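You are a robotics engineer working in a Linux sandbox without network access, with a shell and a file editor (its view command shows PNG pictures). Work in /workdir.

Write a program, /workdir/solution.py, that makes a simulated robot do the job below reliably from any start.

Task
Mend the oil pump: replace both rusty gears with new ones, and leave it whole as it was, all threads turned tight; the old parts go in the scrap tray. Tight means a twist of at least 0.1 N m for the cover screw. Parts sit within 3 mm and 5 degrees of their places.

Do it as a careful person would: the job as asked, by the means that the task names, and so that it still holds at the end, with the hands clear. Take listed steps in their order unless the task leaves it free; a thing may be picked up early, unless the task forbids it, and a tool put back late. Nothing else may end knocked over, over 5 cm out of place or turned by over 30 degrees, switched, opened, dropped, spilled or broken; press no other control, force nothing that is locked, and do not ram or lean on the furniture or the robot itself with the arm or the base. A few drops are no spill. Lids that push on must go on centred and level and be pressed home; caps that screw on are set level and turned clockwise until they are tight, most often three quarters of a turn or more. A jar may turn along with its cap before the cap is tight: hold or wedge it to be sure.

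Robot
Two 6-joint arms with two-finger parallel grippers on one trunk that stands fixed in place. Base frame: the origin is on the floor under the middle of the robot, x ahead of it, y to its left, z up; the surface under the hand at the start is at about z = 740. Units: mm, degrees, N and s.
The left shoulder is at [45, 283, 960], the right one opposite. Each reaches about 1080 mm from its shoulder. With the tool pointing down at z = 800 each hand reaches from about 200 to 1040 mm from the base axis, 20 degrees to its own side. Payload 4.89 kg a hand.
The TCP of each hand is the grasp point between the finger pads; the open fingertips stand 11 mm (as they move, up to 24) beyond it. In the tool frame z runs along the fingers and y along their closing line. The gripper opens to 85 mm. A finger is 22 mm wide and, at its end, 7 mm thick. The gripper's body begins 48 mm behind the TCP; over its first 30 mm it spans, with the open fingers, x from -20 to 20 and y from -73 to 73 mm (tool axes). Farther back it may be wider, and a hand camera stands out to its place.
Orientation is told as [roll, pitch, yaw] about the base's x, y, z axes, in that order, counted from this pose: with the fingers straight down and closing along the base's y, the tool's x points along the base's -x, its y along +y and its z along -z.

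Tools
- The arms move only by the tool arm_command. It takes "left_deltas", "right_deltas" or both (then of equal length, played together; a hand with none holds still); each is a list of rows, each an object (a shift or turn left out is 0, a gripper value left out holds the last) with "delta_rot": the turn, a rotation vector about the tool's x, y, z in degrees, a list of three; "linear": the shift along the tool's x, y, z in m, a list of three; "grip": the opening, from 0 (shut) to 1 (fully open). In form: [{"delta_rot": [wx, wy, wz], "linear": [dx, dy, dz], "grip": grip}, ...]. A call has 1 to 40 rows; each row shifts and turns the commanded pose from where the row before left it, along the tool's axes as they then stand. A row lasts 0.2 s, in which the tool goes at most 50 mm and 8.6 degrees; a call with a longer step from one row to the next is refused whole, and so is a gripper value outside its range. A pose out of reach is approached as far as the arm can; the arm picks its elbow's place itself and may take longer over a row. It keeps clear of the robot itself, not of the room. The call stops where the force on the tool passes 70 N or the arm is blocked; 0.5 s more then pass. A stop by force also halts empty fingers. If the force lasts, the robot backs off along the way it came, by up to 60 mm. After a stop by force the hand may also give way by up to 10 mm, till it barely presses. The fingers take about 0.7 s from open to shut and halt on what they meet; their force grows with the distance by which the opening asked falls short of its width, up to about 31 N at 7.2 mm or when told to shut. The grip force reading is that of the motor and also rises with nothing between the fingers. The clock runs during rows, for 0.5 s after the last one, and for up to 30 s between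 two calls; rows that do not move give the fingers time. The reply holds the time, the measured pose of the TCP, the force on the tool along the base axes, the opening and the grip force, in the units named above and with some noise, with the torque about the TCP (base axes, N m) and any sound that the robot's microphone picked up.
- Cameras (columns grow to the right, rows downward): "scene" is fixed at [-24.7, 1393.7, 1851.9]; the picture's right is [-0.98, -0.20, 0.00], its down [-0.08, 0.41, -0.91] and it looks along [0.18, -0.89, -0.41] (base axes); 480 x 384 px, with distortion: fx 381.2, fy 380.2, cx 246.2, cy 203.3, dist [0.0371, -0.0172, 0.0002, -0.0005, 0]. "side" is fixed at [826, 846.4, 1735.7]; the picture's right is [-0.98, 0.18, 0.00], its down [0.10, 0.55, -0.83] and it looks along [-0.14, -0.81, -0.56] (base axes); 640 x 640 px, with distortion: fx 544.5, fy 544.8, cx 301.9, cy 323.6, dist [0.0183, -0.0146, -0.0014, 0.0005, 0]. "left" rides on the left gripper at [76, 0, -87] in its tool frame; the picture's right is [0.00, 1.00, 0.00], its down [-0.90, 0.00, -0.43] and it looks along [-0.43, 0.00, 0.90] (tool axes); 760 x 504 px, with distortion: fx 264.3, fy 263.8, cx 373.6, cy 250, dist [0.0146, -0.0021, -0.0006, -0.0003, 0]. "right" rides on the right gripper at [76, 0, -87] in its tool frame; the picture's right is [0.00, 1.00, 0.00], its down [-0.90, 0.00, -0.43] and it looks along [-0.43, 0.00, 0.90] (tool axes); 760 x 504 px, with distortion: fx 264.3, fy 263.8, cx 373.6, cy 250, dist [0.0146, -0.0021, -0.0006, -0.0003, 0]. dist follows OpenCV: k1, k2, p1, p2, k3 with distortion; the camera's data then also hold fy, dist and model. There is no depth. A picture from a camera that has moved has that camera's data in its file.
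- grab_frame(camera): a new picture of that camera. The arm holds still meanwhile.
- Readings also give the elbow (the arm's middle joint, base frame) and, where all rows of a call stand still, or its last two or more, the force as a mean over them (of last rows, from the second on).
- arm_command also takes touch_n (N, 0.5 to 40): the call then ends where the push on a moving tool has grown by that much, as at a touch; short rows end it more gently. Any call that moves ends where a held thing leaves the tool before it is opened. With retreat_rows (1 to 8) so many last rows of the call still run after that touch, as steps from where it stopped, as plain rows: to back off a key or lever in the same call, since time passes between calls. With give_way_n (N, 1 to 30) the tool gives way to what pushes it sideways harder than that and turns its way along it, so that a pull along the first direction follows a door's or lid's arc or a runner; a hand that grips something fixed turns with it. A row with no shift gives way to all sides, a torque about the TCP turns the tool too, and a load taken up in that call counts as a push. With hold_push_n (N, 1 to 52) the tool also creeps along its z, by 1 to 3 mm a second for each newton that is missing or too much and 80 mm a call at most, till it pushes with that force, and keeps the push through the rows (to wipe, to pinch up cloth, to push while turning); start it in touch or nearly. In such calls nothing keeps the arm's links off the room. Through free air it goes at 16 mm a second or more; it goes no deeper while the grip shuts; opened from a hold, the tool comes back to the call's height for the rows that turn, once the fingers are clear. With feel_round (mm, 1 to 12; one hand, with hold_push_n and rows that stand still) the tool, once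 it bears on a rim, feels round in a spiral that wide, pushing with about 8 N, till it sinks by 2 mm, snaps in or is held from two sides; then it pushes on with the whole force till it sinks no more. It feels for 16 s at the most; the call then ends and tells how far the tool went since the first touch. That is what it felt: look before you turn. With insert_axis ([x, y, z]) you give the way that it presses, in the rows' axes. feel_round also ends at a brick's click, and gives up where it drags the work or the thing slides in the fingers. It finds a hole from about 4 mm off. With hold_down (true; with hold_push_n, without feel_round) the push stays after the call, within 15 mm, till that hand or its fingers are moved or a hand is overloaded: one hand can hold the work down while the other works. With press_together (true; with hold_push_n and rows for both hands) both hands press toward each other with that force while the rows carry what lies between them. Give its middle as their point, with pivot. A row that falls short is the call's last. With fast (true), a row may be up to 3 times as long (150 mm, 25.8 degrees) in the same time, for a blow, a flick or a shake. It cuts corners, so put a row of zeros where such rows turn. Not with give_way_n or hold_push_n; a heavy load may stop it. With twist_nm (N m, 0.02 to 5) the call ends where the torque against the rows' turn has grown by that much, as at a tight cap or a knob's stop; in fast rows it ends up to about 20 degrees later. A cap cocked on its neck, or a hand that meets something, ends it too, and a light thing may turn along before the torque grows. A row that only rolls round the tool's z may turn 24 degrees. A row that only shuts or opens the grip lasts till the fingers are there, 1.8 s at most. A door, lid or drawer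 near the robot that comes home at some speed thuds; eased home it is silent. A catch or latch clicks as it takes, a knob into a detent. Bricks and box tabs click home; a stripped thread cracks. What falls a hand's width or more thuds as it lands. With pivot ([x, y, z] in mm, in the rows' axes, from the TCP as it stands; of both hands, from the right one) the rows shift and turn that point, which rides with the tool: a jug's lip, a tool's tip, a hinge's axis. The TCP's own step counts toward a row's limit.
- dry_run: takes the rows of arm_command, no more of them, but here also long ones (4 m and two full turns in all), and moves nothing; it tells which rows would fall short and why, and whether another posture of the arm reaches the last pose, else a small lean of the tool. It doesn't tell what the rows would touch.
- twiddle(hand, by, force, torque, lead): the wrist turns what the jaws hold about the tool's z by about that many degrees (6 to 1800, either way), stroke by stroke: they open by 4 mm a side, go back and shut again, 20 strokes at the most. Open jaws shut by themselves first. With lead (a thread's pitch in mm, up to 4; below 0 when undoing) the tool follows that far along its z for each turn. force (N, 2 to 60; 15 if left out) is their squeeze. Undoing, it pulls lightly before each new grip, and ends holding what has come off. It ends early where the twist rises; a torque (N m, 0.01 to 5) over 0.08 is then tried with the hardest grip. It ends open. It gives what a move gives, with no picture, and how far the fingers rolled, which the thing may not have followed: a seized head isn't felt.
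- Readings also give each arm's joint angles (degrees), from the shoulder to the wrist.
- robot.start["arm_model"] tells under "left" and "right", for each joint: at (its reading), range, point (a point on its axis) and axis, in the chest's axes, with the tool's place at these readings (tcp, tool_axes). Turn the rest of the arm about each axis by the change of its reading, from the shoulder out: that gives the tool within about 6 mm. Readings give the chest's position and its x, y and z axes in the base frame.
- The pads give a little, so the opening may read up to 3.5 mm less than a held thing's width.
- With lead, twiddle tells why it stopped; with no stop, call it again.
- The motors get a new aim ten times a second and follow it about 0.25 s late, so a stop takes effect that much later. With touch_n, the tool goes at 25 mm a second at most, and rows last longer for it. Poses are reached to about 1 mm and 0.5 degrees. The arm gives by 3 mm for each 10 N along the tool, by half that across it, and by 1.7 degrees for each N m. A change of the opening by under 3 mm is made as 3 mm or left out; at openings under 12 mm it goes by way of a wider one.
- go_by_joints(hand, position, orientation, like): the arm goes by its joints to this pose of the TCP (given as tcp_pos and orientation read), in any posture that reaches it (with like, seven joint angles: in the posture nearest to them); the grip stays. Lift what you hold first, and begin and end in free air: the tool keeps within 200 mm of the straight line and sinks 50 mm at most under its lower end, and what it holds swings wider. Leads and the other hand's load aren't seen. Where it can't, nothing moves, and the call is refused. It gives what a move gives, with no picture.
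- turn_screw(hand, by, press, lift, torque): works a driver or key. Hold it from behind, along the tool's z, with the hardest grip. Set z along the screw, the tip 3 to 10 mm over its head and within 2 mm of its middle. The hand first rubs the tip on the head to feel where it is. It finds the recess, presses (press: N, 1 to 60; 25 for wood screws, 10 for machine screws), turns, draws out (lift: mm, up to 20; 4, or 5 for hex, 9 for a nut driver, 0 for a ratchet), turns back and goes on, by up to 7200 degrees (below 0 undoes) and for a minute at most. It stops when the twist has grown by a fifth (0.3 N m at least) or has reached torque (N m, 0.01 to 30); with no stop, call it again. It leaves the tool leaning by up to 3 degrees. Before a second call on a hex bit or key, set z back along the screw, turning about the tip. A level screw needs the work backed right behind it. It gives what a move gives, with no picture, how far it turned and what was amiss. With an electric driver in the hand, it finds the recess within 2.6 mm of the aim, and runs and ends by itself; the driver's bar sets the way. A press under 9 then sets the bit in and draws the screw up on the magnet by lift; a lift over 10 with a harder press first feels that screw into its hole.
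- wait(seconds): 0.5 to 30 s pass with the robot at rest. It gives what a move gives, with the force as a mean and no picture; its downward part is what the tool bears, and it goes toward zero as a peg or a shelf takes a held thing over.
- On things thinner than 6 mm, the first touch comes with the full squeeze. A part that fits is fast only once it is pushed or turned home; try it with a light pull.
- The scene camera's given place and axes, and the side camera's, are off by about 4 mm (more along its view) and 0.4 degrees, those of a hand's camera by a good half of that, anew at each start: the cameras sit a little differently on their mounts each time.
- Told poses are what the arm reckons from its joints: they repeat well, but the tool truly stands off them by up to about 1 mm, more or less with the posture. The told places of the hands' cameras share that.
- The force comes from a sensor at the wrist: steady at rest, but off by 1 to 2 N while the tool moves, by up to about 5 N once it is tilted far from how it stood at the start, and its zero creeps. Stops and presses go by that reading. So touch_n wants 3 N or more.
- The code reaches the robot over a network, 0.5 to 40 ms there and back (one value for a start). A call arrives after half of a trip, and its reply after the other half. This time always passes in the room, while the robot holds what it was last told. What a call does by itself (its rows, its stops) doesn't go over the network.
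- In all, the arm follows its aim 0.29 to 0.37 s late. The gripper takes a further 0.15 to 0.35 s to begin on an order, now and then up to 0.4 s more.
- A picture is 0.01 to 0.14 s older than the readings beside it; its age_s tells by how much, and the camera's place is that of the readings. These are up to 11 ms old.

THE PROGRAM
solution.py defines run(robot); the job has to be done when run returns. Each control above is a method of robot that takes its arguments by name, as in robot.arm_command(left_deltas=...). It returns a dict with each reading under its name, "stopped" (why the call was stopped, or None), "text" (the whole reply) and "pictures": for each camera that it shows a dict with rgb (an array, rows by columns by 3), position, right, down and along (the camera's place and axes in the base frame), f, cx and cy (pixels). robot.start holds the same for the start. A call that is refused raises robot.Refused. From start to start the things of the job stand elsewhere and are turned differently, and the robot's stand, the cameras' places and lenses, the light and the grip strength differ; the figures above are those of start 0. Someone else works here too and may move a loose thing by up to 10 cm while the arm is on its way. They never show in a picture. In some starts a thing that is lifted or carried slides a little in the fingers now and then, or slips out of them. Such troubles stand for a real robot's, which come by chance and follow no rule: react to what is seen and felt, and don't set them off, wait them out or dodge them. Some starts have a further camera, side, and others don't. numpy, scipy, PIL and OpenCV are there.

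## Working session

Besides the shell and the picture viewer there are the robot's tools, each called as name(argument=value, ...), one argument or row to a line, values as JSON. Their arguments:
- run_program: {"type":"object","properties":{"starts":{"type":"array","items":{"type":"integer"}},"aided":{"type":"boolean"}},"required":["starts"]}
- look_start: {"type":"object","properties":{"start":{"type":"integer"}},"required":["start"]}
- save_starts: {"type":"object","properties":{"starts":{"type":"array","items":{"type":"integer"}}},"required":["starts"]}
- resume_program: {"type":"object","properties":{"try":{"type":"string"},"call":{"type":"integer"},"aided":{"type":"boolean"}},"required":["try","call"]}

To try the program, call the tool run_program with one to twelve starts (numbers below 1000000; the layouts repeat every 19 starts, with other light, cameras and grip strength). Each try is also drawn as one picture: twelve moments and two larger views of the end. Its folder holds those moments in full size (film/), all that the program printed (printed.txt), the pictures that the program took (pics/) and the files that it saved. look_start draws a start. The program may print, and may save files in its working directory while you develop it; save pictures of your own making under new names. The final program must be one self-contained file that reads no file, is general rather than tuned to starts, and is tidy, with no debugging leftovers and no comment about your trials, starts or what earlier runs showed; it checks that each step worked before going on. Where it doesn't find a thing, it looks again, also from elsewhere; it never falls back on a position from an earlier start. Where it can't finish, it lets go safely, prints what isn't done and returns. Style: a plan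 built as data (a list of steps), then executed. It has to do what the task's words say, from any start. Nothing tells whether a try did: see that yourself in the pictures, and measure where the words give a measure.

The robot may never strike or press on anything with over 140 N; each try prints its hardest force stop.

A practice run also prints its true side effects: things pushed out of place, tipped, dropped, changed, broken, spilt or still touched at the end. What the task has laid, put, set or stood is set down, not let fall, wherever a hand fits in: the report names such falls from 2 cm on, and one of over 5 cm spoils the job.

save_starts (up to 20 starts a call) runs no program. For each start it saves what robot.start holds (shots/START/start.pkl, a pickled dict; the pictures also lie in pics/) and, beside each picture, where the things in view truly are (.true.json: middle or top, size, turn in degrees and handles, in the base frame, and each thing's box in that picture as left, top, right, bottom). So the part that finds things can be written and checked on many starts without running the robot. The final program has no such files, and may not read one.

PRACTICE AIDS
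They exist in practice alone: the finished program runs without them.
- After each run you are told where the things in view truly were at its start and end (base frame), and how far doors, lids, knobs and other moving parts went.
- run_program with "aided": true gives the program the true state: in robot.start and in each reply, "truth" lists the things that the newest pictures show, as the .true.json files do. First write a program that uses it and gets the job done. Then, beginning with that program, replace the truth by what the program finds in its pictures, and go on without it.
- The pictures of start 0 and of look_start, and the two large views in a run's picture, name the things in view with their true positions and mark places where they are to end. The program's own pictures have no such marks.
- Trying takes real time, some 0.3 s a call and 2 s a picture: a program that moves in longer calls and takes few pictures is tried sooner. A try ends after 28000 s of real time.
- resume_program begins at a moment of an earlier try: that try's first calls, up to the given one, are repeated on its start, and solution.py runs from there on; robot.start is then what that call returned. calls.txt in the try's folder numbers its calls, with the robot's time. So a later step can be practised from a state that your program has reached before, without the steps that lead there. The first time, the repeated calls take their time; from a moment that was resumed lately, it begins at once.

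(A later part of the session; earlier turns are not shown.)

```bash
cd /workdir && wc -l src/*.py && cat src/a_core.py
```

```text
  266 src/a_core.py
  384 src/b_vision.py
  786 src/c_job.py
 1436 total
"""Mend the oil pump: cover off, rusty gears to the scrap tray, new gears in, cover on, screws tight.

The left hand does the work. The right hand turns the screwdriver round for it and
holds it in between. The loosened screws stay in their holes in the cover.
Units are mm, degrees, N and N m; places are in the base frame unless said otherwise.
"""
import cv2
import numpy as np
from scipy import ndimage
from scipy.optimize import least_squares
from scipy.spatial.transform import Rotation

# ------------------------------------------------------------------ geometry

UP = np.array([0., 0., 1.])
ORIGIN = np.zeros(3)
TOOL_DOWN = np.diag([-1., 1., -1.])
CLEAR = 892.    # with the TCP this high, the hand and its load pass over the parts


class Trouble(Exception):
    """A step that did not work; back_to names an earlier step that has to be done again."""

    def __init__(self, why, back_to=None):
        super().__init__(why)
        self.back_to = back_to


def heading(angle):
    return np.array([np.cos(np.radians(angle)), np.sin(np.radians(angle)), 0.])


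def bearing(vector):
    return np.degrees(np.arctan2(vector[1], vector[0]))


def wrap(angle, period=360.):
    return (angle + period / 2) % period - period / 2


def unit(vector):
    return vector / max(np.linalg.norm(vector), 1e-9)


def at(point, z):
    return np.array([point[0], point[1], z], float)


def apart(a, b):
    """Distance seen from above."""
    return np.hypot(a[0] - b[0], a[1] - b[1])


def turn(rotvec):
    return Rotation.from_rotvec(np.asarray(rotvec, float), degrees=True).as_matrix()


def attitude(yaw, lean=(0., 0., 0.)):
    """Tool axes: fingers down, turned by yaw, then tipped by the level rotation vector lean."""
    return turn(lean) @ turn(yaw * UP) @ TOOL_DOWN


def yaw_and_lean(axes):
    pivot = np.cross(-UP, axes[:, 2])
    lean = unit(pivot) * np.degrees(np.arctan2(np.linalg.norm(pivot), -axes[2, 2]))
    return bearing(-turn(-lean) @ axes[:, 0]), lean


def axes_from(z, x):
    return np.column_stack([x, np.cross(z, x), z])


# ---------------------------------------------------------------------- arms

class Arms:
    """Both arms and the newest readings."""

    def __init__(self, robot):
        self.robot, self.reading = robot, robot.start
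        self.left, self.right = Arm(self, "left"), Arm(self, "right")


class Arm:
    STEP, TURN, ROLL, ROWS = 38., 8.3, 23.9, 40          # per row, and rows per call
    GIVE = np.array([.15, .15, .3])                      # mm per N along the tool's axes
    WRIST, LINK, OFFSET, SPAN = 242., 100., 134., 807.   # the arm's build, and its easy stretch
    FINGER, PAD = 23.5, 11.                              # the fingers' end beyond the TCP; half their width

    def __init__(self, arms, hand):
        self.arms, self.hand = arms, hand
        self.zero, self.zero_twist = np.zeros(3), np.zeros(3)
        self.taken, self.least = None, 0.
        self.side = 1. if hand == "left" else -1.
        start = arms.robot.start
        self.shoulder = np.add(start["arm_model"][hand]["point"][0], start["chest position"])

    def read(self, name):
        return np.array(self.arms.reading[f"{self.hand}_{name}"], float)

    @property
    def place(self):
        return self.read("tcp_pos")

    @property
    def axes(self):
        return Rotation.from_euler("xyz", self.read("orientation"), degrees=True).as_matrix() @ TOOL_DOWN

    @property
    def width(self):
        return float(self.read("width"))

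    @property
    def load(self):
        """What the fingers hold."""
        return self.taken if self.width > self.least else None

    @property
    def force(self):
        return self.read("ft_force") - self.zero

    @property
    def twist(self):
        """How hard the hand turns something clockwise."""
        return -(self.read("ft_torque") - self.zero_twist) @ self.axes[:, 2]

    def tare(self):
        self.zero, self.zero_twist = self.read("ft_force"), self.read("ft_torque")

    def point(self, offset):
        """Where a point that rides with the tool is now."""
        return self.place + self.axes @ offset

    def plane(self, place, axes):
        """The wrist, from the shoulder, and the heading of the arm's upright plane."""
        wrist = place - self.WRIST * axes[:, 2] - self.shoulder
        aside = np.degrees(np.arcsin(min(1., self.OFFSET / np.hypot(*wrist[:2]))))
        return wrist, bearing(wrist) + self.side * aside

    def reaches(self, place, axes, span=SPAN):
        wrist, angle = self.plane(place, axes)
        forearm_end = wrist - self.LINK * unit(np.cross(axes[:, 2], heading(angle + 90)))
        return np.hypot(forearm_end @ heading(angle), forearm_end[2]) <= span

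    def over(self, place, axes, height):
        """The point above place at this height, or as far up as the arm gets."""
        while height > place[2] and not self.reaches(at(place, height), axes):
            height -= 5.
        return at(place, max(height, place[2]))

    def drawn_in(self, place, axes):
        """place, drawn level toward the shoulder till the arm reaches it."""
        inward = unit(at(self.shoulder - place, 0.))
        return next((place + pull * inward for pull in range(80) if self.reaches(place + pull * inward, axes)), place)

    def lean_to_reach(self, point, offset, yaw, span=SPAN):
        """Tool axes, as upright as can be, that bring a point of the tool to a place."""
        across = heading(bearing(point - self.shoulder) - 90)
        for angle in np.arange(0., 60., .5):
            axes = attitude(yaw, angle * across)
            if self.reaches(point - axes @ offset, axes, span):
                return axes
        raise Trouble("a thing is out of reach")

    def grasp(self, point, yaw, tilt=0.):
        """A TCP pose with the pads on both sides of point and their lower corners at its height.
        The hand tilts about its closing line by tilt, or by more if it takes that to get there."""
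        way = 1. if tilt or heading(yaw) @ (point - self.shoulder) < 0 else -1.
        for angle in np.arange(tilt, 51., 2.5):
            axes = attitude(yaw) @ turn([0., way * angle, 0.])
            corner = point + way * np.interp(angle, [0., 30.], [self.PAD, 3.]) * heading(yaw)
            place = corner - axes @ [-way * self.PAD, 0., self.FINGER]
            if self.reaches(place, axes) and self.reaches(at(place, CLEAR), axes):
                return place, axes
        raise Trouble("a thing is out of reach")

    def rows(self, waypoints, offset, loaded):
        """Rows through waypoints (place, axes[, pace]) of a tool point; None is a pause."""
        place, axes = self.place, self.axes
        if loaded:
            place = place - axes @ (self.GIVE * (axes.T @ self.force))
        yaw, lean = yaw_and_lean(axes)
        joints = self.read("joint angles")
        yaw += 360. * np.round((self.side * (joints[6] - joints[0]) - yaw) / 360.)
        rows = []

        def only_rolls(goal, goal_lean):
            return np.linalg.norm(goal_lean - lean) < 1e-6 and np.linalg.norm(goal - place - axes @ offset) < 3.

        def segment(goal, goal_yaw, goal_lean, pace):
            nonlocal place, axes, yaw, lean
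            start, rolls = place + axes @ offset, only_rolls(goal, goal_lean)
            swing = np.hypot(goal_yaw - yaw, np.linalg.norm(goal_lean - lean))
            way = np.linalg.norm(goal - start) + np.radians(swing) * np.linalg.norm(offset[:2] if rolls else offset)
            limits = (1.3, self.ROLL) if rolls and swing > self.TURN else (self.STEP, self.TURN)
            count = int(np.ceil(max(way / limits[0] / pace, swing / limits[1] / pace, 1.)))
            for share in np.arange(1, count + 1) / count:
                new_axes = attitude(yaw + share * (goal_yaw - yaw), lean + share * (goal_lean - lean))
                new_place = start + share * (goal - start) - new_axes @ offset
                if share < 1. and swing > self.TURN and np.linalg.norm(goal - start) > 60.:
                    new_place = self.drawn_in(new_place, new_axes)
                spin = Rotation.from_matrix(axes.T @ new_axes).as_rotvec(degrees=True)
                rows.append({"linear": (axes.T @ (new_place - place) / 1000.).tolist(),
                             "delta_rot": np.round(spin, 5).tolist()})
                place, axes = new_place, new_axes
            yaw, lean = goal_yaw, goal_lean

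        for waypoint in waypoints:
            if waypoint is None:
                rows.append({})
                continue
            goal, goal_axes = np.asarray(waypoint[0], float), waypoint[1]
            goal_yaw, goal_lean = yaw_and_lean(goal_axes)
            middle = self.plane(goal - goal_axes @ offset, goal_axes)[1]
            goal_yaw = middle + wrap(goal_yaw - middle)
            if abs(goal_yaw - yaw) > 50. and not only_rolls(goal, goal_lean):
                middle = self.plane(place, axes)[1]
                segment(place + axes @ offset, np.clip(goal_yaw, middle - 160., middle + 160.), lean, 1.)
            segment(goal, goal_yaw, goal_lean, waypoint[2] if len(waypoint) > 2 else 1.)
        return rows

    def send(self, rows, **options):
        """Play rows; gives the reason if the robot stopped on the way."""
        if rows[0].get("grip"):
            self.taken = None
        load = self.load
        for first in range(0, len(rows), self.ROWS):
            reading = self.arms.reading = self.arms.robot.arm_command(
                **{f"{self.hand}_deltas": rows[first:first + self.ROWS]}, **options)
            if load and (not self.load or "left the tool" in (reading["stopped"] or "")):
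                self.taken = None
                raise Trouble(f"{load} slipped out of the {self.hand} hand")
            if reading["stopped"]:
                return reading["stopped"]
            if "out of reach" in reading["text"]:
                raise Trouble(f"the {self.hand} hand fell short")
        return None

    def push(self, *waypoints, offset=ORIGIN, opening=None, loaded=False, **options):
        """Go through waypoints where something may stop the hand; gives the reason if it did."""
        rows = self.rows(waypoints, offset, loaded)
        if opening is not None:
            rows[0]["grip"] = opening / 85.
        return self.send(rows, **options)

    def move(self, *waypoints, **options):
        """Go through waypoints where nothing should be in the way."""
        stopped = self.push(*waypoints, **options)
        if stopped:
            raise Trouble(f"the {self.hand} hand was stopped: {stopped}")

    def settle(self, point, axes, within=.6):
        """Take out what the last move left over."""
        if np.linalg.norm(self.place - point) > within:
            self.move((point, axes))

    def open(self, opening):
        self.send([{"grip": opening / 85.}])

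    def take(self, name, least, most):
        """Shut the fingers on a thing whose width lies between least and most."""
        opening = min(self.width, 85.)
        self.send([{"grip": 0.}])
        if not least < self.width < most:
            self.open(opening)
            raise Trouble(f"the {self.hand} hand did not get hold of {name}")
        self.taken, self.least = name, least
```

```bash
cd /workdir && cat src/b_vision.py
```

```text
# --------------------------------------------------------------------- parts
# Shapes are given in each part's own frame. The pump's x axis points at its single screw.

TABLE = 740.
PUMP_FACE, COVER_PLATE, COVER_RIDGE = 798., 8., 24.
SCREWS = np.array([[-40., -23., 0.], [-40., 23., 0.], [40., 0., 0.]])
SCREW_TOP = 810.
SEATED, FREE = 807.2, 812.9       # heights of the screwdriver's tip in a screw that is home, and in a free one
BORES = np.array([[-19.2, 0., 0.], [11.4, 0., 0.]])
GEAR_FACE, GEAR_TEETH, GEAR_RADIUS, GEAR_PITCH = 42., 21., 17.5, 36.
GEAR_AREA = 1150.                 # of a lying gear, seen from above
DRIVER_AXIS, DRIVER_GRIP, DRIVER_TIP = 17., -26., 48.
DRIVER_SAG, DRIVER_DROOP = 3.5, turn([0., 6., 0.])      # its handle tapers, so it lies tip down
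TRAY_RIM, TRAY_FLOOR, TRAY_SIZE = 30., 4., (110., 150.)


def place_of(pose, local):
    """Base-frame place of points given in the frame of a part with pose (place, angle)."""
    return pose[0] + np.asarray(local, float) @ turn(pose[1] * UP).T


def frame(pose):
    return pose[0], turn(pose[1] * UP)


def local_of(pose, points):
    return (points - pose[0]) @ turn(pose[1] * UP)


def outline_of(polygon, step=1.):
    """Evenly spread points and outward normals of an anticlockwise polygon."""
    closed = np.vstack([polygon, polygon[:1]])
    length = np.r_[0., np.cumsum(np.linalg.norm(np.diff(closed, axis=0), axis=1))]
    marks = np.arange(0., length[-1], step)
    points = np.column_stack([np.interp(marks, length, closed[:, i]) for i in (0, 1)] + [0. * marks])
    normals = np.cross(np.roll(points, -1, 0) - np.roll(points, 1, 0), UP)
    return points, normals / np.linalg.norm(normals, axis=1, keepdims=True)


def cover_shape():
    discs = [(-40., -23., 9.), (-40., 23., 9.), (40., 0., 9.), (11.4, 0., 26.5)]
    rim = [[x, y] + r * heading(a)[:2] for x, y, r in discs for a in range(0, 360, 6)]
    return cv2.convexHull(np.float32(rim))[:, 0].astype(float)


COVER_SHAPE = cover_shape()
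COVER_OUTLINE = outline_of(COVER_SHAPE)


def depth_in(shape, x, y):
    """How far points lie inside a convex polygon; below zero outside."""
    edges = np.roll(shape, -1, 0) - shape
    edges /= np.linalg.norm(edges, axis=1, keepdims=True)
    return np.min([e[0] * (y - p[1]) - e[1] * (x - p[0]) for p, e in zip(shape, edges)], axis=0)


def mean_over(region):
    return region / region.sum()


# -------------------------------------------------------------------- vision

class View:
    """A picture of the left hand's camera, with the camera's corrected place."""

    def __init__(self, picture, tool_place, tool_axes, opening, mount, white):
        self.picture, self.tool, self.opening = picture, (tool_place, tool_axes), opening
        self.correct(mount)
        self.balance(white)

    def correct(self, mount):
        told = np.column_stack([self.picture[k] for k in ("right", "down", "along")])
        self.place, self.axes = self.picture["position"] + told @ mount[:3], told @ turn(mount[3:])

    def balance(self, white):
        """Colour maps, with the cover's colour as white."""
        self.rgb = cv2.GaussianBlur(np.float32(self.picture["rgb"]), (0, 0), .5)
        self.grey = self.rgb.mean(2) / white.mean()
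        self.steel = self.rgb[..., 0] / white[0]
        r, g, b = np.moveaxis(np.log(cv2.GaussianBlur(self.rgb, (0, 0), .7) / np.float32(white) + .04), 2, 0)
        self.blue = np.clip((b - r - .05) / .1, 0, 1)
        self.red = np.clip((r - g - .22) / .1, 0, 1)
        self.yellow = np.clip((g - b - 1.2 * abs(r - g) - .08) / .12, 0, 1)
        self.rust = self.red * np.clip((g - b - .14) / .1, 0, 1) * np.clip((.6 - self.grey) / .1, 0, 1)
        self.neutral = (1 - self.blue) * np.clip((.2 - r + b) / .1, 0, 1)
        self.black = self.neutral * np.clip((.7 - self.grey) / .15, 0, 1)

    def pixel(self, points):
        camera = self.picture
        seen = (points - self.place) @ self.axes
        depth = np.maximum(seen[..., 2], 1.)
        x, y = seen[..., 0] / depth, seen[..., 1] / depth
        k1, k2, p1, p2, k3 = camera.get("dist", np.zeros(5))
        square = x * x + y * y
        near = np.minimum(square, 4.)
        gain = 1 + near * (k1 + near * (k2 + near * k3))
        return np.stack([camera["f"] * (x * gain + 2 * p1 * x * y + p2 * (near + 2 * x * x)) + camera["cx"],
                         camera.get("fy", camera["f"]) * (y * gain + 2 * p2 * x * y + p1 * (near + 2 * y * y))
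                         + camera["cy"]], -1)

    def shows(self, points):
        """Whether points are in the picture and not behind the hand's own gripper."""
        pixel = self.pixel(points)
        clear = np.all((pixel > 1) & (pixel < np.subtract(self.grey.shape[::-1], 2)), -1)
        eye, goal = (self.place - self.tool[0]) @ self.tool[1], (points - self.tool[0]) @ self.tool[1]
        for x in (12., 0., -12.):
            share = (eye[0] - x) / np.maximum(eye[0] - goal[..., 0], 1e-3)
            y, z = (eye[i] + share * (goal[..., i] - eye[i]) for i in (1, 2))
            beside = abs(y) - self.opening / 2
            finger = (z < 25.) & (beside > -1.5) & (beside < 16. + 1.1 * (25. - z))
            clear &= ~((share < 1.) & (finger | (z < -34.)))
        return clear

    def through(self, points, height):
        """Where the lines of sight to points pass a height."""
        return self.place + (points - self.place) * (height - self.place[2]) / (points[..., 2:] - self.place[2])

    def sample(self, image, points):
        pixel = np.float32(self.pixel(points))
        return cv2.remap(image, pixel[..., 0], pixel[..., 1], cv2.INTER_LINEAR, borderMode=cv2.BORDER_REPLICATE)


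def level_grid(centre, radius, step):
    """A square of points on the level plane through centre."""
    marks = step * np.arange(-int(radius / step), int(radius / step) + 1)
    x, y = np.meshgrid(marks, marks)
    return centre + np.stack([x, y, 0. * x], -1)


def correlate(image, kernel):
    return cv2.filter2D(np.float32(image), -1, np.float32(kernel), borderType=cv2.BORDER_CONSTANT)


def search(view, scorer, size, centre, radius, angles, step):
    """The best (score, pose) of a part near centre. scorer(sample) gives a function that
    scores every place of the grid, given the part's own coordinates round it."""
    grid = level_grid(centre, radius + size, step)
    shown = view.shows(grid)
    score_at = scorer(lambda image, lower=0.: view.sample(image, grid - lower * UP) * shown)
    around, best = level_grid(ORIGIN, size, step), (-np.inf, None)
    near = np.linalg.norm(grid - centre, axis=-1) <= radius
    for angle in angles:
        own = around @ turn(angle * UP)
        scores = np.where(near, score_at(own[..., 0], own[..., 1]), -np.inf)
        index = np.unravel_index(scores.argmax(), scores.shape)
        if scores[index] > best[0]:
            best = (scores[index], (grid[index], angle))
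    return best


def find(view, scorer, size, centre, radius):
    """A coarse search at all angles, then a fine one."""
    _, pose = search(view, scorer, size, centre, radius, np.arange(-180., 180., 8.), 2.)
    return search(view, scorer, size, pose[0], 5., pose[1] + np.arange(-7., 7.5), .6)


def find_pump(view, centre, radius):
    """The shut pump: a bright cover with three black screw heads, on darker ground."""
    def scorer(sample):
        grey, shown = sample(view.grey), sample(np.ones_like(view.grey))

        def score(x, y):
            depth = depth_in(COVER_SHAPE, x, y)
            to_screw = [np.hypot(x - s[0], y - s[1]) for s in SCREWS]
            plate = correlate(grey, mean_over((depth > 2.) & (np.min(to_screw, 0) > 7.)))
            heads = np.max([correlate(grey, mean_over(d < 4.)) for d in to_screw], 0)
            band = mean_over((depth < -2.) & (depth > -10.))
            whole = correlate(shown, band) > .9
            return whole * (plate - np.maximum(heads, .8 * correlate(grey, band))) / (plate + .3)
        return score
    return find(view, scorer, 66., centre, radius)


def find_cover(view, centre, radius):
    """The cover as it lies on the bench."""
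    def scorer(sample):
        bright = sample(np.clip((view.grey - .45) / .25, 0, 1) * view.neutral)
        blue = sample(view.blue)

        def score(x, y):
            depth = depth_in(COVER_SHAPE, x, y)
            to_screw = np.min([np.hypot(x - s[0], y - s[1]) for s in SCREWS], 0)
            return (correlate(bright, mean_over((depth > 0.) & (to_screw > 9.)) - .3 * mean_over(to_screw < 4.))
                    * correlate(blue, mean_over((depth < 0.) & (depth > -10.))))
        return score
    return find(view, scorer, 66., centre, radius)


def find_driver(view, centre, radius):
    """The lying screwdriver: yellow cap, black handle, yellow collar. Its x axis points at the tip."""
    def scorer(sample):
        yellow, black, ground = sample(view.yellow), sample(view.black), sample(view.blue + view.red, 5.5)

        def score(x, y):
            half = np.interp(x, [-51., -48., -43., -24., -9., 5.], [0., 11., 17., 17., 13., 13.], left=-1, right=-1)
            body = abs(y) < half
            cap, collar, handle = body & (x < -43.), body & (x > -9.), body & (x >= -43.) & (x <= -9.)
            around = ~body & (x > -58.) & (x < 12.) & (abs(y) < 24.)
            front = (x > 14.) & (x < DRIVER_TIP - 3.)
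            in_yellow = .15 * mean_over(cap) + .3 * mean_over(collar) - .3 * mean_over(handle) - .3 * mean_over(around)
            in_black = .25 * mean_over(handle) - .15 * mean_over(around)
            in_ground = .3 * mean_over(front & (abs(abs(y) - 8.) < 3.)) - .3 * mean_over(front & (abs(y) < 2.5))
            return correlate(yellow, in_yellow) + correlate(black, in_black) + correlate(ground, in_ground)
        return score
    return find(view, scorer, 62., centre, radius)


def find_tray(view, centre, radius):
    def scorer(sample):
        red = sample(view.red)

        def score(x, y):
            depth = np.minimum(TRAY_SIZE[0] / 2 - abs(x), TRAY_SIZE[1] / 2 - abs(y))
            return correlate(red, mean_over((depth > 0.) & (depth < 20.)) - mean_over((depth < 0.) & (depth > -12.)))
        return score
    return find(view, scorer, 108., centre, radius)


def in_tray(view, tray, points):
    own = local_of(tray, view.through(points, TABLE + TRAY_RIM))
    return (abs(own[..., 0]) < TRAY_SIZE[0] / 2) & (abs(own[..., 1]) < TRAY_SIZE[1] / 2)


def find_tip(view, point, radius):
    """The screwdriver's dark tip near point, seen against the bright cover."""
    def scorer(sample):
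        grey = sample(view.grey)
        dark = np.clip((.85 - grey / np.percentile(grey, 70)) / .22, 0., 1.)

        def score(x, y):
            depth = np.minimum(2.7 - abs(y), (.85 - 1.25 * x - abs(y)) / 1.6)
            rim = (depth < 0.) & (depth > -2.) & (x > -5.)
            return correlate(dark, mean_over((depth > 0.) & (x > -5.)) - .5 * mean_over(rim & (abs(y) > 2.7))
                             - .5 * mean_over(rim & (abs(y) <= 2.7)))
        return score
    score, pose = search(view, scorer, 6., point, radius, [bearing(view.tool[1][:, 0])], .15)
    return score, pose[0]


def star_map(view, grid, step):
    """For each place of the grid, how much it looks like a ten-toothed wheel; the angle gives the teeth."""
    shown = view.shows(grid)
    image = view.sample(view.steel, grid)
    around = level_grid(ORIGIN, 19., step)
    radius, angle = np.hypot(around[..., 0], around[..., 1]), np.arctan2(around[..., 1], around[..., 0])
    ring = mean_over(np.clip(3.5 - abs(radius - 14.5), 0., 1.5))
    wave = correlate(image, ring * np.cos(10 * angle)) + 1j * correlate(image, ring * np.sin(10 * angle))
    spread = correlate(image ** 2, ring) - correlate(image, ring) ** 2
    return wave * np.sqrt(2 / (np.maximum(spread, 0.) + .002)) * (correlate(shown, ring) > .8)


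def find_gears(view, centre, radius, step=1.):
    """(score, pose) of the gears that stand with their faces at centre's height, the best first."""
    grid = level_grid(centre, radius + 20., step)
    wave = star_map(view, grid, step)
    scores = abs(wave) * (np.linalg.norm(grid - centre, axis=-1) <= radius)
    peaks = np.argwhere((scores == ndimage.maximum_filter(scores, int(30 / step))) & (scores > .3))
    found = [(scores[i, j], (grid[i, j], np.degrees(np.angle(wave[i, j])) / 10)) for i, j in peaks]
    return sorted(found, key=lambda gear: -gear[0])


def measure_gear(view, place):
    """(score, pose) of the gear that stands within a few mm of place."""
    return (find_gears(view, place, 3., .25) or [(0., None)])[0]


def seated_gear(view, face):
    """The pose of the gear that sits in the bore at face, or None."""
    score, pose = measure_gear(view, face)
    return pose if score > .45 and apart(pose[0], face) < 2. else None


def find_new_gear(view, centre, radius, pump):
    for _, (place, _) in find_gears(view, centre, radius):
        if apart(place, pump[0]) > 50. and view.sample(view.red, level_grid(place, 8., 2.)).mean() < .3:
            return measure_gear(view, place)
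    return 0., None


def find_lying_gear(view, centre, radius):
    """A new gear on its side: a cross with stripes along it. Its x axis points at the short stub."""
    def scorer(sample):
        steel, bench = sample(np.clip(1 - view.blue - view.red - view.yellow, 0, 1)), sample(view.blue)
        down, right = np.gradient(np.log(sample(view.grey) + .1))
        grain = steel * (right + 1j * down) ** 2

        def score(x, y):
            along = np.gradient(x, axis=1).mean() + 1j * np.gradient(x, axis=0).mean()
            teeth = mean_over((abs(x) < 10.5) & (abs(y) < 17.))
            ends = mean_over((abs(x) > 10.5) & (x > -31.5) & (x < 24.5) & (abs(y) < 6.))
            notches = mean_over((abs(x) > 13.) & (abs(x) < 26.) & (abs(y) > 8.) & (abs(y) < 18.))
            beyond = mean_over((abs(abs(x + 3.5) - 31.5) < 3.) & (abs(y) < 6.) | (abs(x) < 10.5) & (abs(abs(y) - 22.) < 3.))
            stripes = -correlate((grain * abs(along) ** 2 / along ** 2).real, teeth) / (correlate(abs(grain), teeth) + 1e-3)
            return (correlate(steel, .6 * teeth + .4 * ends) * correlate(bench, .5 * notches + .5 * beyond)
                    * np.clip(.4 + stripes, 0., 1.))
        return score
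    return find(view, scorer, 40., centre, radius)


def find_rust(view, centre, radius, usable):
    """The largest rusty patch among the places that are usable; its x axis lies along it."""
    grid = level_grid(centre, radius, 1.5)
    rust = view.sample(view.rust, grid) * view.shows(grid) * usable(grid)
    size = correlate(rust, mean_over(np.linalg.norm(level_grid(ORIGIN, 18., 1.5), axis=-1) < 18.))
    middle = grid[np.unravel_index(size.argmax(), size.shape)]
    weight = mean_over(rust * (np.linalg.norm(grid - middle, axis=-1) < 36.) + 1e-9)
    middle = np.tensordot(weight, grid, 2)
    spread = np.sum(weight * ((grid - middle) @ [1., 1j, 0.]) ** 2)
    return size.max(), (middle, np.degrees(np.angle(spread)) / 2)


def free_ground(view, grid, step, size, angle):
    """For each place of the grid, whether a box of this size lies wholly on the bare blue bench."""
    own = level_grid(ORIGIN, np.hypot(*size) / 2, step) @ turn(angle * UP)
    box = (abs(own[..., 0]) <= size[0] / 2) & (abs(own[..., 1]) <= size[1] / 2)
    bare = [(view.sample(view.blue, grid + height * UP) > .3) & view.shows(grid + height * UP)
            for height in (0., GEAR_FACE / 2, GEAR_FACE)]
    return correlate(np.all(bare, 0), mean_over(box)) > .995


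def fit_outline(view, outline, pose):
    """Pull a bright part's level outline on to the picture's edges; gives the pose and the share that fits."""
    place, angle = np.array(pose[0]), pose[1]
    for reach in (5., 2.5, 1.5, 1.):
        points, normals = place_of((place, angle), outline[0]), outline[1] @ turn(angle * UP).T
        marks = np.arange(-reach - .6, reach + .61, .1)
        across = points[:, None] + marks[:, None] * normals[:, None]
        fall = -ndimage.gaussian_filter1d(view.sample(view.grey, across), 3., axis=1, order=1)[:, 6:-6]
        found, strength = marks[6:-6][fall.argmax(1)], fall.max(1)
        keep = view.shows(across[:, ::6]).all(1)
        if keep.sum() < 20:
            return pose, 0.
        weight = np.clip(strength / max(np.median(strength[keep]), 1e-4), 0., 1.) * keep
        arm = points - place
        system = np.column_stack([normals[:, :2], np.cross(arm, normals)[:, 2]])
        change = np.zeros(3)
        for scale in (reach, reach / 2, .4, .3, .3):
            trust = weight / (1 + ((found - system @ change) / scale) ** 2)
            change = np.linalg.lstsq(system * trust[:, None], found * trust, rcond=None)[0]
        place, angle = place + at(change, 0.), angle + np.degrees(change[2])
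    return (place, angle), np.mean((abs(found - system @ change) < .5)[keep] & (weight[keep] > .25))


def dark_spot(view, point, radius, reach):
    """The middle of a round dark spot near point, on point's level plane, or None."""
    step = .25
    grid = level_grid(point, reach + radius + 4., step)
    grey = view.sample(view.grey, grid)
    around = np.linalg.norm(level_grid(ORIGIN, radius + 3., step), axis=-1)
    contrast = correlate(grey, mean_over((around > radius + .5) & (around < radius + 3.)) - mean_over(around < radius))
    contrast[np.linalg.norm(grid - point, axis=-1) > reach] = -1.
    middle = grid[np.unravel_index(contrast.argmax(), contrast.shape)]
    for _ in range(3):
        distance = np.linalg.norm(grid - middle, axis=-1)
        dark, light = np.median(grey[distance < radius]), np.median(grey[abs(distance - radius - 2.) < 1.])
        if dark > .6 * light or not view.shows(grid[distance < radius + 2.]).all():
            return None
        weight = np.clip(.5 + 3. * ((dark + light) / 2 - grey) / (light - dark), 0., 1.) * (distance < radius + 2.)
        middle = np.tensordot(mean_over(weight), grid, 2)
    return middle


def calibrate(views, pump):
    """From pictures of the three screw heads, all round: the camera's error on its mount,
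    the pump's pose and the scatter left, in pixels."""
    mount, height = np.zeros(6), SCREW_TOP - 2.5
    unknown = np.r_[mount, pump[0][:2], height, pump[1]]
    for reach in (7., 2.):
        heads = place_of((unknown[6:9], unknown[9]), SCREWS)
        spots = [(view, i, dark_spot(view, heads[i], 5.3, reach)) for view in views for i in range(3)]
        spots = [(view, i, view.pixel(spot)) for view, i, spot in spots if spot is not None]
        if len(spots) < 2 * len(views):
            return np.zeros(6), pump, np.inf

        def misses(guess):
            for view in views:
                view.correct(guess[:6])
            heads = place_of((guess[6:9], guess[9]), SCREWS)
            return np.r_[np.ravel([view.pixel(heads[i]) - pixel for view, i, pixel in spots]) / .4,
                         guess[:6] / [2., 2., 4., .4, .4, .4], (guess[8] - height) / .5]
        unknown = least_squares(misses, unknown, loss="soft_l1", f_scale=1.5).x
        scatter = .4 * np.sqrt(np.mean(misses(unknown)[:-7] ** 2))
    return unknown[:6], (at(unknown[6:8], PUMP_FACE), unknown[9]), scatter
```

```bash
cd /workdir && sed -n 1,420p src/c_job.py
```

```text
# -------------------------------------------------------- the state of the job

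CREEP, SLOW = .035, .3      # paces, as shares of the arm's full speed
CAMERA = np.array([76., 0., -87.])
LOOKOUTS = [(740., 20.), (680., 200.), (820., 100.)]
BENCH_SPOTS = [(-110., -45., 0.), (130., -45., 0.), (-330., -45., 0.), (0., -110., 0.), (-220., -110., 0.)]
DRIVER, COVER, OLD_GEAR, NEW_GEAR = "the screwdriver", "the cover", "a rusty gear", "a new gear"


class Hold:
    """How a part lies in the left hand: its origin and axes in the tool's frame."""

    def __init__(self, arm, place, axes):
        self.offset, self.axes = arm.axes.T @ (place - arm.place), arm.axes.T @ axes

    def shift(self, pose):
        """The part was seen at this pose in its own former frame."""
        self.offset, self.axes = self.offset + self.axes @ pose[0], self.axes @ turn(pose[1] * UP)

    def tool(self, place, axes):
        """The TCP pose that puts the part's frame at place, with these axes."""
        tool_axes = axes @ self.axes.T
        return place - tool_axes @ self.offset, tool_axes

    def level(self, place, angle):
        return self.tool(place, turn(angle * UP))


class Job:
    def __init__(self, robot):
        self.robot, self.arms = robot, Arms(robot)
        self.left, self.right = self.arms.left, self.arms.right
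        self.mount, self.white = np.zeros(6), np.full(3, 170.)
        self.pump = self.screws = self.tray = self.cover = self.driver_home = None
        self.view = self.hold = self.driver_way = self.tip = self.came_from = None
        self.teeth = 0.

    def look(self, hold=None):
        """A picture from the left hand; given a hold, in the held part's own frame."""
        picture = dict(self.robot.grab_frame(camera="left")["pictures"]["left"])
        place, axes = self.left.place, self.left.axes
        if hold is not None:
            into, origin = (axes @ hold.axes).T, place + axes @ hold.offset
            picture.update({name: into @ picture[name] for name in ("right", "down", "along")},
                           position=into @ (picture["position"] - origin))
            place, axes = into @ (place - origin), into @ axes
        self.view = View(picture, place, axes, self.left.width, self.mount, self.white)
        return self.view

    def travel(self, place, axes, height=CLEAR, opening=None):
        """Take the left hand up, across and down to a pose, and let it come to rest."""
        arm = self.left
        waypoints = [(arm.over(arm.place, arm.axes, height), arm.axes)] if arm.place[2] < height - 3. else []
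        waypoints += [(arm.over(place, axes, height), axes)] if place[2] < height - 3. else []
        arm.move(*waypoints, (place, axes), None, opening=opening)

    def aim(self, spot, height=260., yaw=None):
        """Bring the camera over a spot of the bench."""
        offset = CAMERA + height * np.array([-.14, 0., 1.])
        axes = self.left.lean_to_reach(at(spot, TABLE), offset, self.pump[1] + 90. if yaw is None else yaw)
        self.travel(at(spot, TABLE) - axes @ offset, axes)

    def look_at(self, spot, height=260., yaw=None):
        self.aim(spot, height, yaw)
        return self.look()

    def approach(self, place, axes, slack=0.):
        """Go down to a pose among the parts, ready to stop at a touch.
        A touch within slack of it will do; gives how far above the pose the hand then stays."""
        if not self.left.push((place, axes, SLOW / 2), None, touch_n=8.):
            return ORIGIN
        rise = self.left.place[2] - place[2] + 4.
        if rise > slack:
            raise Trouble("something is in the hand's way")
        self.left.move((place + rise * UP, axes), None)
        return rise * UP

    def pick(self, name, widths, part, place, axes, slack=0.):
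        """Go down to a pose and take hold of a part, given by its place and axes."""
        rise = self.approach(place, axes, slack)
        self.left.take(name, *widths)
        self.hold, self.came_from = Hold(self.left, part[0] + rise, part[1]), (place + rise, axes)

    def lift(self, height):
        place, axes = self.came_from
        self.left.move((place + height * UP, axes, SLOW), None)

    def lower(self, place, axes, force=4., pace=CREEP):
        """Creep toward a pose until something is touched; gives whether it was."""
        self.left.tare()
        return bool(self.left.push((place, axes, pace), touch_n=force))

    def feel_for_hole(self, poses, clear, deep, force):
        """Lower the load gently toward one pose after another, from clear above it, till it comes
        within deep of one. Gives that pose, or else the one that it came nearest to."""
        gaps = []
        for place, axes in poses:
            self.left.move((at(self.left.place, place[2] + clear), self.left.axes, SLOW), (place + clear * UP, axes), None)
            self.lower(place + (deep - 2.) * UP, axes, force, CREEP / 2)
            gaps.append(self.left.place[2] - place[2])
            if gaps[-1] < deep:
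                return place, axes
        place, axes = poses[np.argmin(gaps)]
        self.left.move((at(self.left.place, place[2] + clear), self.left.axes, SLOW), (place + clear * UP, axes), None)
        return place, axes

    def set_down(self, place, axes, gap=24.):
        """Lower the load till it rests on what is under this pose, let go and rise."""
        self.approach(place + 25. * UP, axes)
        if not self.lower(place - 20. * UP, axes):
            raise Trouble(f"{self.left.load} found nothing to rest on")
        self.left.open(min(self.left.width + gap, 72.))
        self.left.move((self.left.over(place, axes, place[2] + 85.), axes, 2 * SLOW), None)

    def put_back(self):
        """Set the load down where it was taken up."""
        place, axes = self.came_from
        self.travel(place + 45. * UP, axes)
        self.set_down(place, axes)

    def seek(self, name, finder, least, height, hover=None, last_seen=None):
        """The pose of a part, from close above it, where the hand stays."""
        hover = hover or (lambda pose: self.aim(pose[0]))

        def sightings():
            if last_seen is not None:
                yield last_seen
            for yaw in (self.pump[1] + 90., self.pump[1] + 135.):
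                for spot in place_of(self.pump, BENCH_SPOTS):
                    score, pose = finder(self.look_at(spot, yaw=yaw), at(spot, height), 220.)
                    if score > .8 * least:
                        yield pose

        for pose in sightings():
            for _ in range(4):
                hover(pose)
                score, seen = finder(self.look(), at(pose[0], height), 110.)
                if score < least:
                    break
                if apart(seen[0], pose[0]) < 8. and abs(wrap(seen[1] - pose[1])) < 40.:
                    return seen
                pose = seen
        raise Trouble(f"{name} was not found")

    def free_spot(self, size, behind=30.):
        """A bare place for a thing of this size, near the pump, at most so far behind it and in easy reach."""
        step = 4.
        grid = level_grid(at(self.pump[0], TABLE), 340., step)
        own, reach = local_of(self.pump, grid), np.linalg.norm(grid - self.left.shoulder, axis=-1)
        allowed = (own[..., 1] < behind) & (own[..., 0] < 120.) & (reach < 880.)
        free = np.zeros_like(allowed)
        for spot in place_of(self.pump, BENCH_SPOTS):
            free |= allowed & free_ground(self.look_at(spot), grid, step, size, self.pump[1])
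            room = np.minimum(step * ndimage.distance_transform_edt(free), 20.)
            if room.max() >= 12.:
                break
        if not free.any():
            raise Trouble("there is no room on the bench")
        merit = np.where(free, room - .03 * np.linalg.norm(own, axis=-1), -np.inf)
        return grid[np.unravel_index(merit.argmax(), merit.shape)]


# ------------------------------------------------------------------ the pump

def find_the_pump(job):
    """Find the pump, then circle over it to measure both it and the camera's place on the hand."""
    for spot in LOOKOUTS:
        view = job.look_at(spot, 380., -45.)
        score, pump = find_pump(view, at(spot, SCREW_TOP - 3.), 250.)
        if score > .35:
            break
    else:
        raise Trouble("the pump was not found")
    job.white = np.median(view.sample(view.rgb, place_of(pump, level_grid(ORIGIN, 14., 2.))), (0, 1))
    view.balance(job.white)
    views, centre, offset = [view], at(pump[0], SCREW_TOP), np.array([0., 0., 60.])
    for yaw in pump[1] + np.array([270., 180., 90., 0.]):
        axes = job.left.lean_to_reach(centre, offset, yaw)
        job.travel(centre - axes @ offset, axes, height=0.)
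        views.append(job.look())
    mount, pump, scatter = calibrate(views, pump)
    if scatter > .6:
        raise Trouble("the pump's screws were not seen well")
    job.mount, job.pump, job.screws = mount, pump, place_of((at(pump[0], SEATED), pump[1]), SCREWS)


# ----------------------------------------------------------- the screwdriver

# Place and axes of the screwdriver, tip down, where the hands pass it to each other.
STATION = np.array([627., 3., 963.]), turn(-145. * UP) @ turn([-12., -33., 0.]) @ axes_from(heading(-90.), -UP)


def right_hand_at_shaft(back=0.):
    place, axes = STATION
    return place + axes @ [23., 13. + back, 0.], axes_from(-axes[:, 1], axes[:, 0])


def left_hand_at_handle(way, back=0., roll=0.):
    place, axes = STATION
    if way == "along":
        return place + axes @ [DRIVER_GRIP + 4. - back, 0., 0.], axes_from(axes[:, 0], axes[:, 2]) @ turn(roll * UP)
    axes = axes @ DRIVER_DROOP.T
    return place + axes @ [DRIVER_GRIP, 0., 12. + back], axes_from(-axes[:, 2], axes[:, 0])


def lying(driver):
    return driver[0] - DRIVER_SAG * UP, turn(driver[1] * UP) @ DRIVER_DROOP


def part_hands(job):
    """Leave the screwdriver to the left hand if it has it, else to the right one, and make room."""
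    left, right = job.left, job.right
    if np.linalg.norm(right.place - STATION[0]) > 120.:
        return
    if left.load == DRIVER:
        right.open(40.)
    elif np.linalg.norm(left.place - STATION[0]) < 60.:
        left.open(80.)
        left.push((left.drawn_in(left.point([0., 0., -58.]), left.axes), left.axes))
    right.move(right_hand_at_shaft(70.), (place_of(job.pump, [280., 120., 200.]), attitude(-20.)))


def pick_up_driver(job):
    def grasp(pose):
        return job.left.grasp(at(place_of(pose, [DRIVER_GRIP, 0., 0.]), TABLE + 2.), pose[1] + 180.)

    def hover(pose):
        place, axes = grasp(pose)
        job.travel(place + 85. * UP, axes, opening=47.)

    driver = job.seek(DRIVER, find_driver, .5, TABLE + DRIVER_AXIS, hover, job.driver_home)
    place, axes = grasp(driver)
    job.left.move((place + 55. * UP, axes))
    job.pick(DRIVER, (30., 39.), lying(driver), place, axes, slack=18.)
    job.driver_home, job.driver_way = job.driver_home or driver, "across"
    job.lift(45.)


def give_driver_to_right_hand(job):
    place, axes = STATION
    if job.driver_way == "along":
        tool_axes = left_hand_at_handle("along")[1]
        job.travel(place + DRIVER_TIP * axes[:, 0] - tool_axes @ job.tip, tool_axes, height=CLEAR + 30.)
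    else:
        job.travel(*job.hold.tool(place, axes), height=CLEAR + 30.)
    job.right.move(right_hand_at_shaft(70.), (*right_hand_at_shaft(), SLOW), opening=40.)
    job.right.take(DRIVER, 3., 9.)
    job.left.open(55.)


def take_driver_from_right_hand(job, way):
    def grip(roll):
        job.left.open(55.)
        place, axes = left_hand_at_handle(way, roll=roll)
        job.left.move((place, axes), None)
        job.left.settle(place, axes)
        job.left.take(DRIVER, 30., 39.)
        return job.left.width

    if np.linalg.norm(job.right.place - right_hand_at_shaft()[0]) > 10.:
        job.travel(*left_hand_at_handle(way, back=58.), height=CLEAR + 30., opening=80.)
        job.right.move(right_hand_at_shaft(70.), right_hand_at_shaft())
    # The handle has three lobes: from behind, it only sits firmly where it is narrowest.
    widths = {}
    for roll in (0., 30., 15., -15.):
        widths[roll] = grip(roll)
        if way == "across" or widths[roll] < 34.1:
            break
    else:
        grip(min(widths, key=widths.get))
    job.driver_way, job.hold = way, Hold(job.left, *STATION)
    job.tip = np.array([0., 0., DRIVER_TIP - DRIVER_GRIP - 4.])
    part_hands(job)


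def hold_driver(job, way):
    """Have the screwdriver in the left hand, held "across" or "along" its handle."""
    if DRIVER not in (job.left.load, job.right.load):
        pick_up_driver(job)
    if job.left.load == DRIVER and job.driver_way != way:
        give_driver_to_right_hand(job)
    if job.left.load != DRIVER:
        take_driver_from_right_hand(job, way)
    if job.left.load != DRIVER:
        raise Trouble("the screwdriver was lost between the hands")


def free_left_hand(job):
    if job.left.load == DRIVER:
        give_driver_to_right_hand(job)
        part_hands(job)


def put_driver_back(job):
    hold_driver(job, "across")
    place, axes = job.hold.tool(*lying(job.driver_home))
    job.travel(place + 60. * UP, axes, height=CLEAR + 30.)
    job.set_down(place, axes, gap=13.)
    score, seen = find_driver(job.look(), job.driver_home[0], 30.)
    if score < .5 or abs(wrap(seen[1] - job.driver_home[1])) > 20.:
        raise Trouble("the screwdriver does not lie in its place")


# ---------------------------------------------------------------- the screws

def ring(radius, count):
    """The middle, then points round it."""
    return [ORIGIN] + [radius * heading(angle) for angle in np.arange(count) * 360. / count]


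class Stroker:
    """Turns a screw stroke by stroke. From where the bit sits in each stroke, it learns
    the screw's axis and the tip's place in the hand."""
    OUT, IN = 1., -1.
    SWEEP, PRESS = 273., 2.2

    def __init__(self, job, index, way):
        self.job, self.arm, self.index, self.way = job, job.left, index, way
        self.screw, self.tip, self.doubt = job.screws[index].copy(), job.tip, np.eye(4)
        axes = self.arm.lean_to_reach(at(self.screw, SCREW_TOP + 15.), self.tip, 0.)
        self.lean = yaw_and_lean(axes)[1]
        self.middle = self.arm.plane(self.screw - axes @ self.tip, axes)[1]
        self.height, self.heights, self.strokes = self.screw[2], [], 0
        job.screws[index, 2] = SEATED       # till this work is done, it may stand as low as that

    @property
    def yaw(self):
        return wrap(yaw_and_lean(self.arm.axes)[0] - self.middle)

    def advance(self, strokes):
        """How far the last strokes have moved the screw."""
        return abs(self.heights[-1] - self.heights[-1 - strokes]) if len(self.heights) > strokes else np.inf

    @property
    def stalled(self):
        return self.advance(3) < .75

    def reverse(self):
        self.way, self.heights = -self.way, []

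    def pose(self, height, yaw, pace=1.):
        return at(self.screw, height), attitude(self.middle + yaw, self.lean), pace

    @property
    def rides(self):
        """Whether the tip stands on top of the head instead of in its recess."""
        return self.arm.point(self.tip)[2] > self.height + 1.9

    def feel(self):
        axes = self.arm.axes
        seen = (self.arm.place + axes[:, 2] * self.tip[2] + .1 * self.arm.force)[:2]
        model = np.hstack([np.eye(2), -axes[:2, :2]])
        self.doubt += .01 * np.eye(4)
        gain = self.doubt @ model.T @ np.linalg.inv(model @ self.doubt @ model.T + .16 * np.eye(2))
        change = gain @ (seen - model @ np.r_[self.screw[:2], self.tip[:2]])
        self.doubt -= gain @ model @ self.doubt
        self.screw[:2] += change[:2]
        self.tip[:2] += change[2:]
        self.height = self.arm.point(self.tip)[2]
        if not SEATED - 1.8 < self.height < FREE + 2.:
            raise Trouble("the screwdriver has shifted in the hand")

    def follow(self, *waypoints):
        """Gives whether the screw resisted."""
        limit = .6 if self.way == self.OUT and self.height < SEATED + 2. else .25
        stopped = self.arm.push(*waypoints, offset=self.tip, loaded=True, twist_nm=limit)
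        return bool(stopped) or -self.way * self.arm.twist > .8 * limit

    def come(self):
        """Set the tip in the screw's recess."""
        point, axes, _ = self.pose(self.height, -self.way * self.SWEEP / 2)
        place, clear = point - axes @ self.tip, FREE + 6. - self.height
        self.job.travel(place + clear * UP, axes, height=CLEAR + 10.)
        place, axes = self.job.feel_for_hole([(place + aside, axes) for aside in ring(1.3, 6)], clear, 2.1, 3.)
        if self.arm.force[2] < 1.5:
            self.job.lower(place + (SEATED - 3. - self.height) * UP, axes, 3.)
        self.feel()

    def stroke(self):
        """Lift, turn back, press and turn; gives whether the screw resisted."""
        way, above, pressed = self.way, self.height + 6., self.height - self.PRESS
        first, pace = -way * self.SWEEP / 2, .4 if way == self.IN and self.height < SEATED + 1.8 else 1.
        self.strokes += 1
        if self.strokes > 20:
            raise Trouble("the screw turns without end")
        resisted = self.follow(self.lift_off(6.), None, self.pose(above, first), self.pose(self.height + 1., first),
                               self.pose(pressed, first, .1), self.pose(pressed, first + way * 47., pace))
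        if self.rides:
            self.come()
            return False
        self.feel()
        if not resisted:
            pressed = self.height - self.PRESS
            resisted = self.follow(self.pose(pressed, first + way * 54.), self.pose(pressed + way * .6, -first, pace))
            self.feel()
            self.heights.append(self.height)
        return resisted

    def is_tight(self):
        """Turn on by small steps; whether the screw then stands a twist well over what is asked."""
        for _ in range(6):
            if self.arm.twist > .2:
                break
            self.arm.move(self.pose(self.height - self.PRESS, self.yaw - 5.), offset=self.tip, loaded=True)
        return self.arm.twist > .2

    def lift_off(self, rise):
        """The way out of the recess: turning a little anticlockwise, so that a free screw stays free."""
        return self.pose(self.height + rise, self.yaw + (15. if self.way == self.OUT else 3.), .12)

    def leave(self):
        self.arm.move(self.lift_off(8.), offset=self.tip, loaded=True)
        self.job.screws[self.index] = at(self.screw, self.height)


def measure_tip(job):
    """Touch the cover's ridge with the tip for its length, and look at it there."""
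    ridge = at(job.pump[0], PUMP_FACE + COVER_RIDGE)
    axes = job.left.lean_to_reach(ridge + 20. * UP, job.tip, job.pump[1] + 90.)
    job.travel(ridge + 14. * UP - axes @ job.tip, axes, height=CLEAR + 20.)
```

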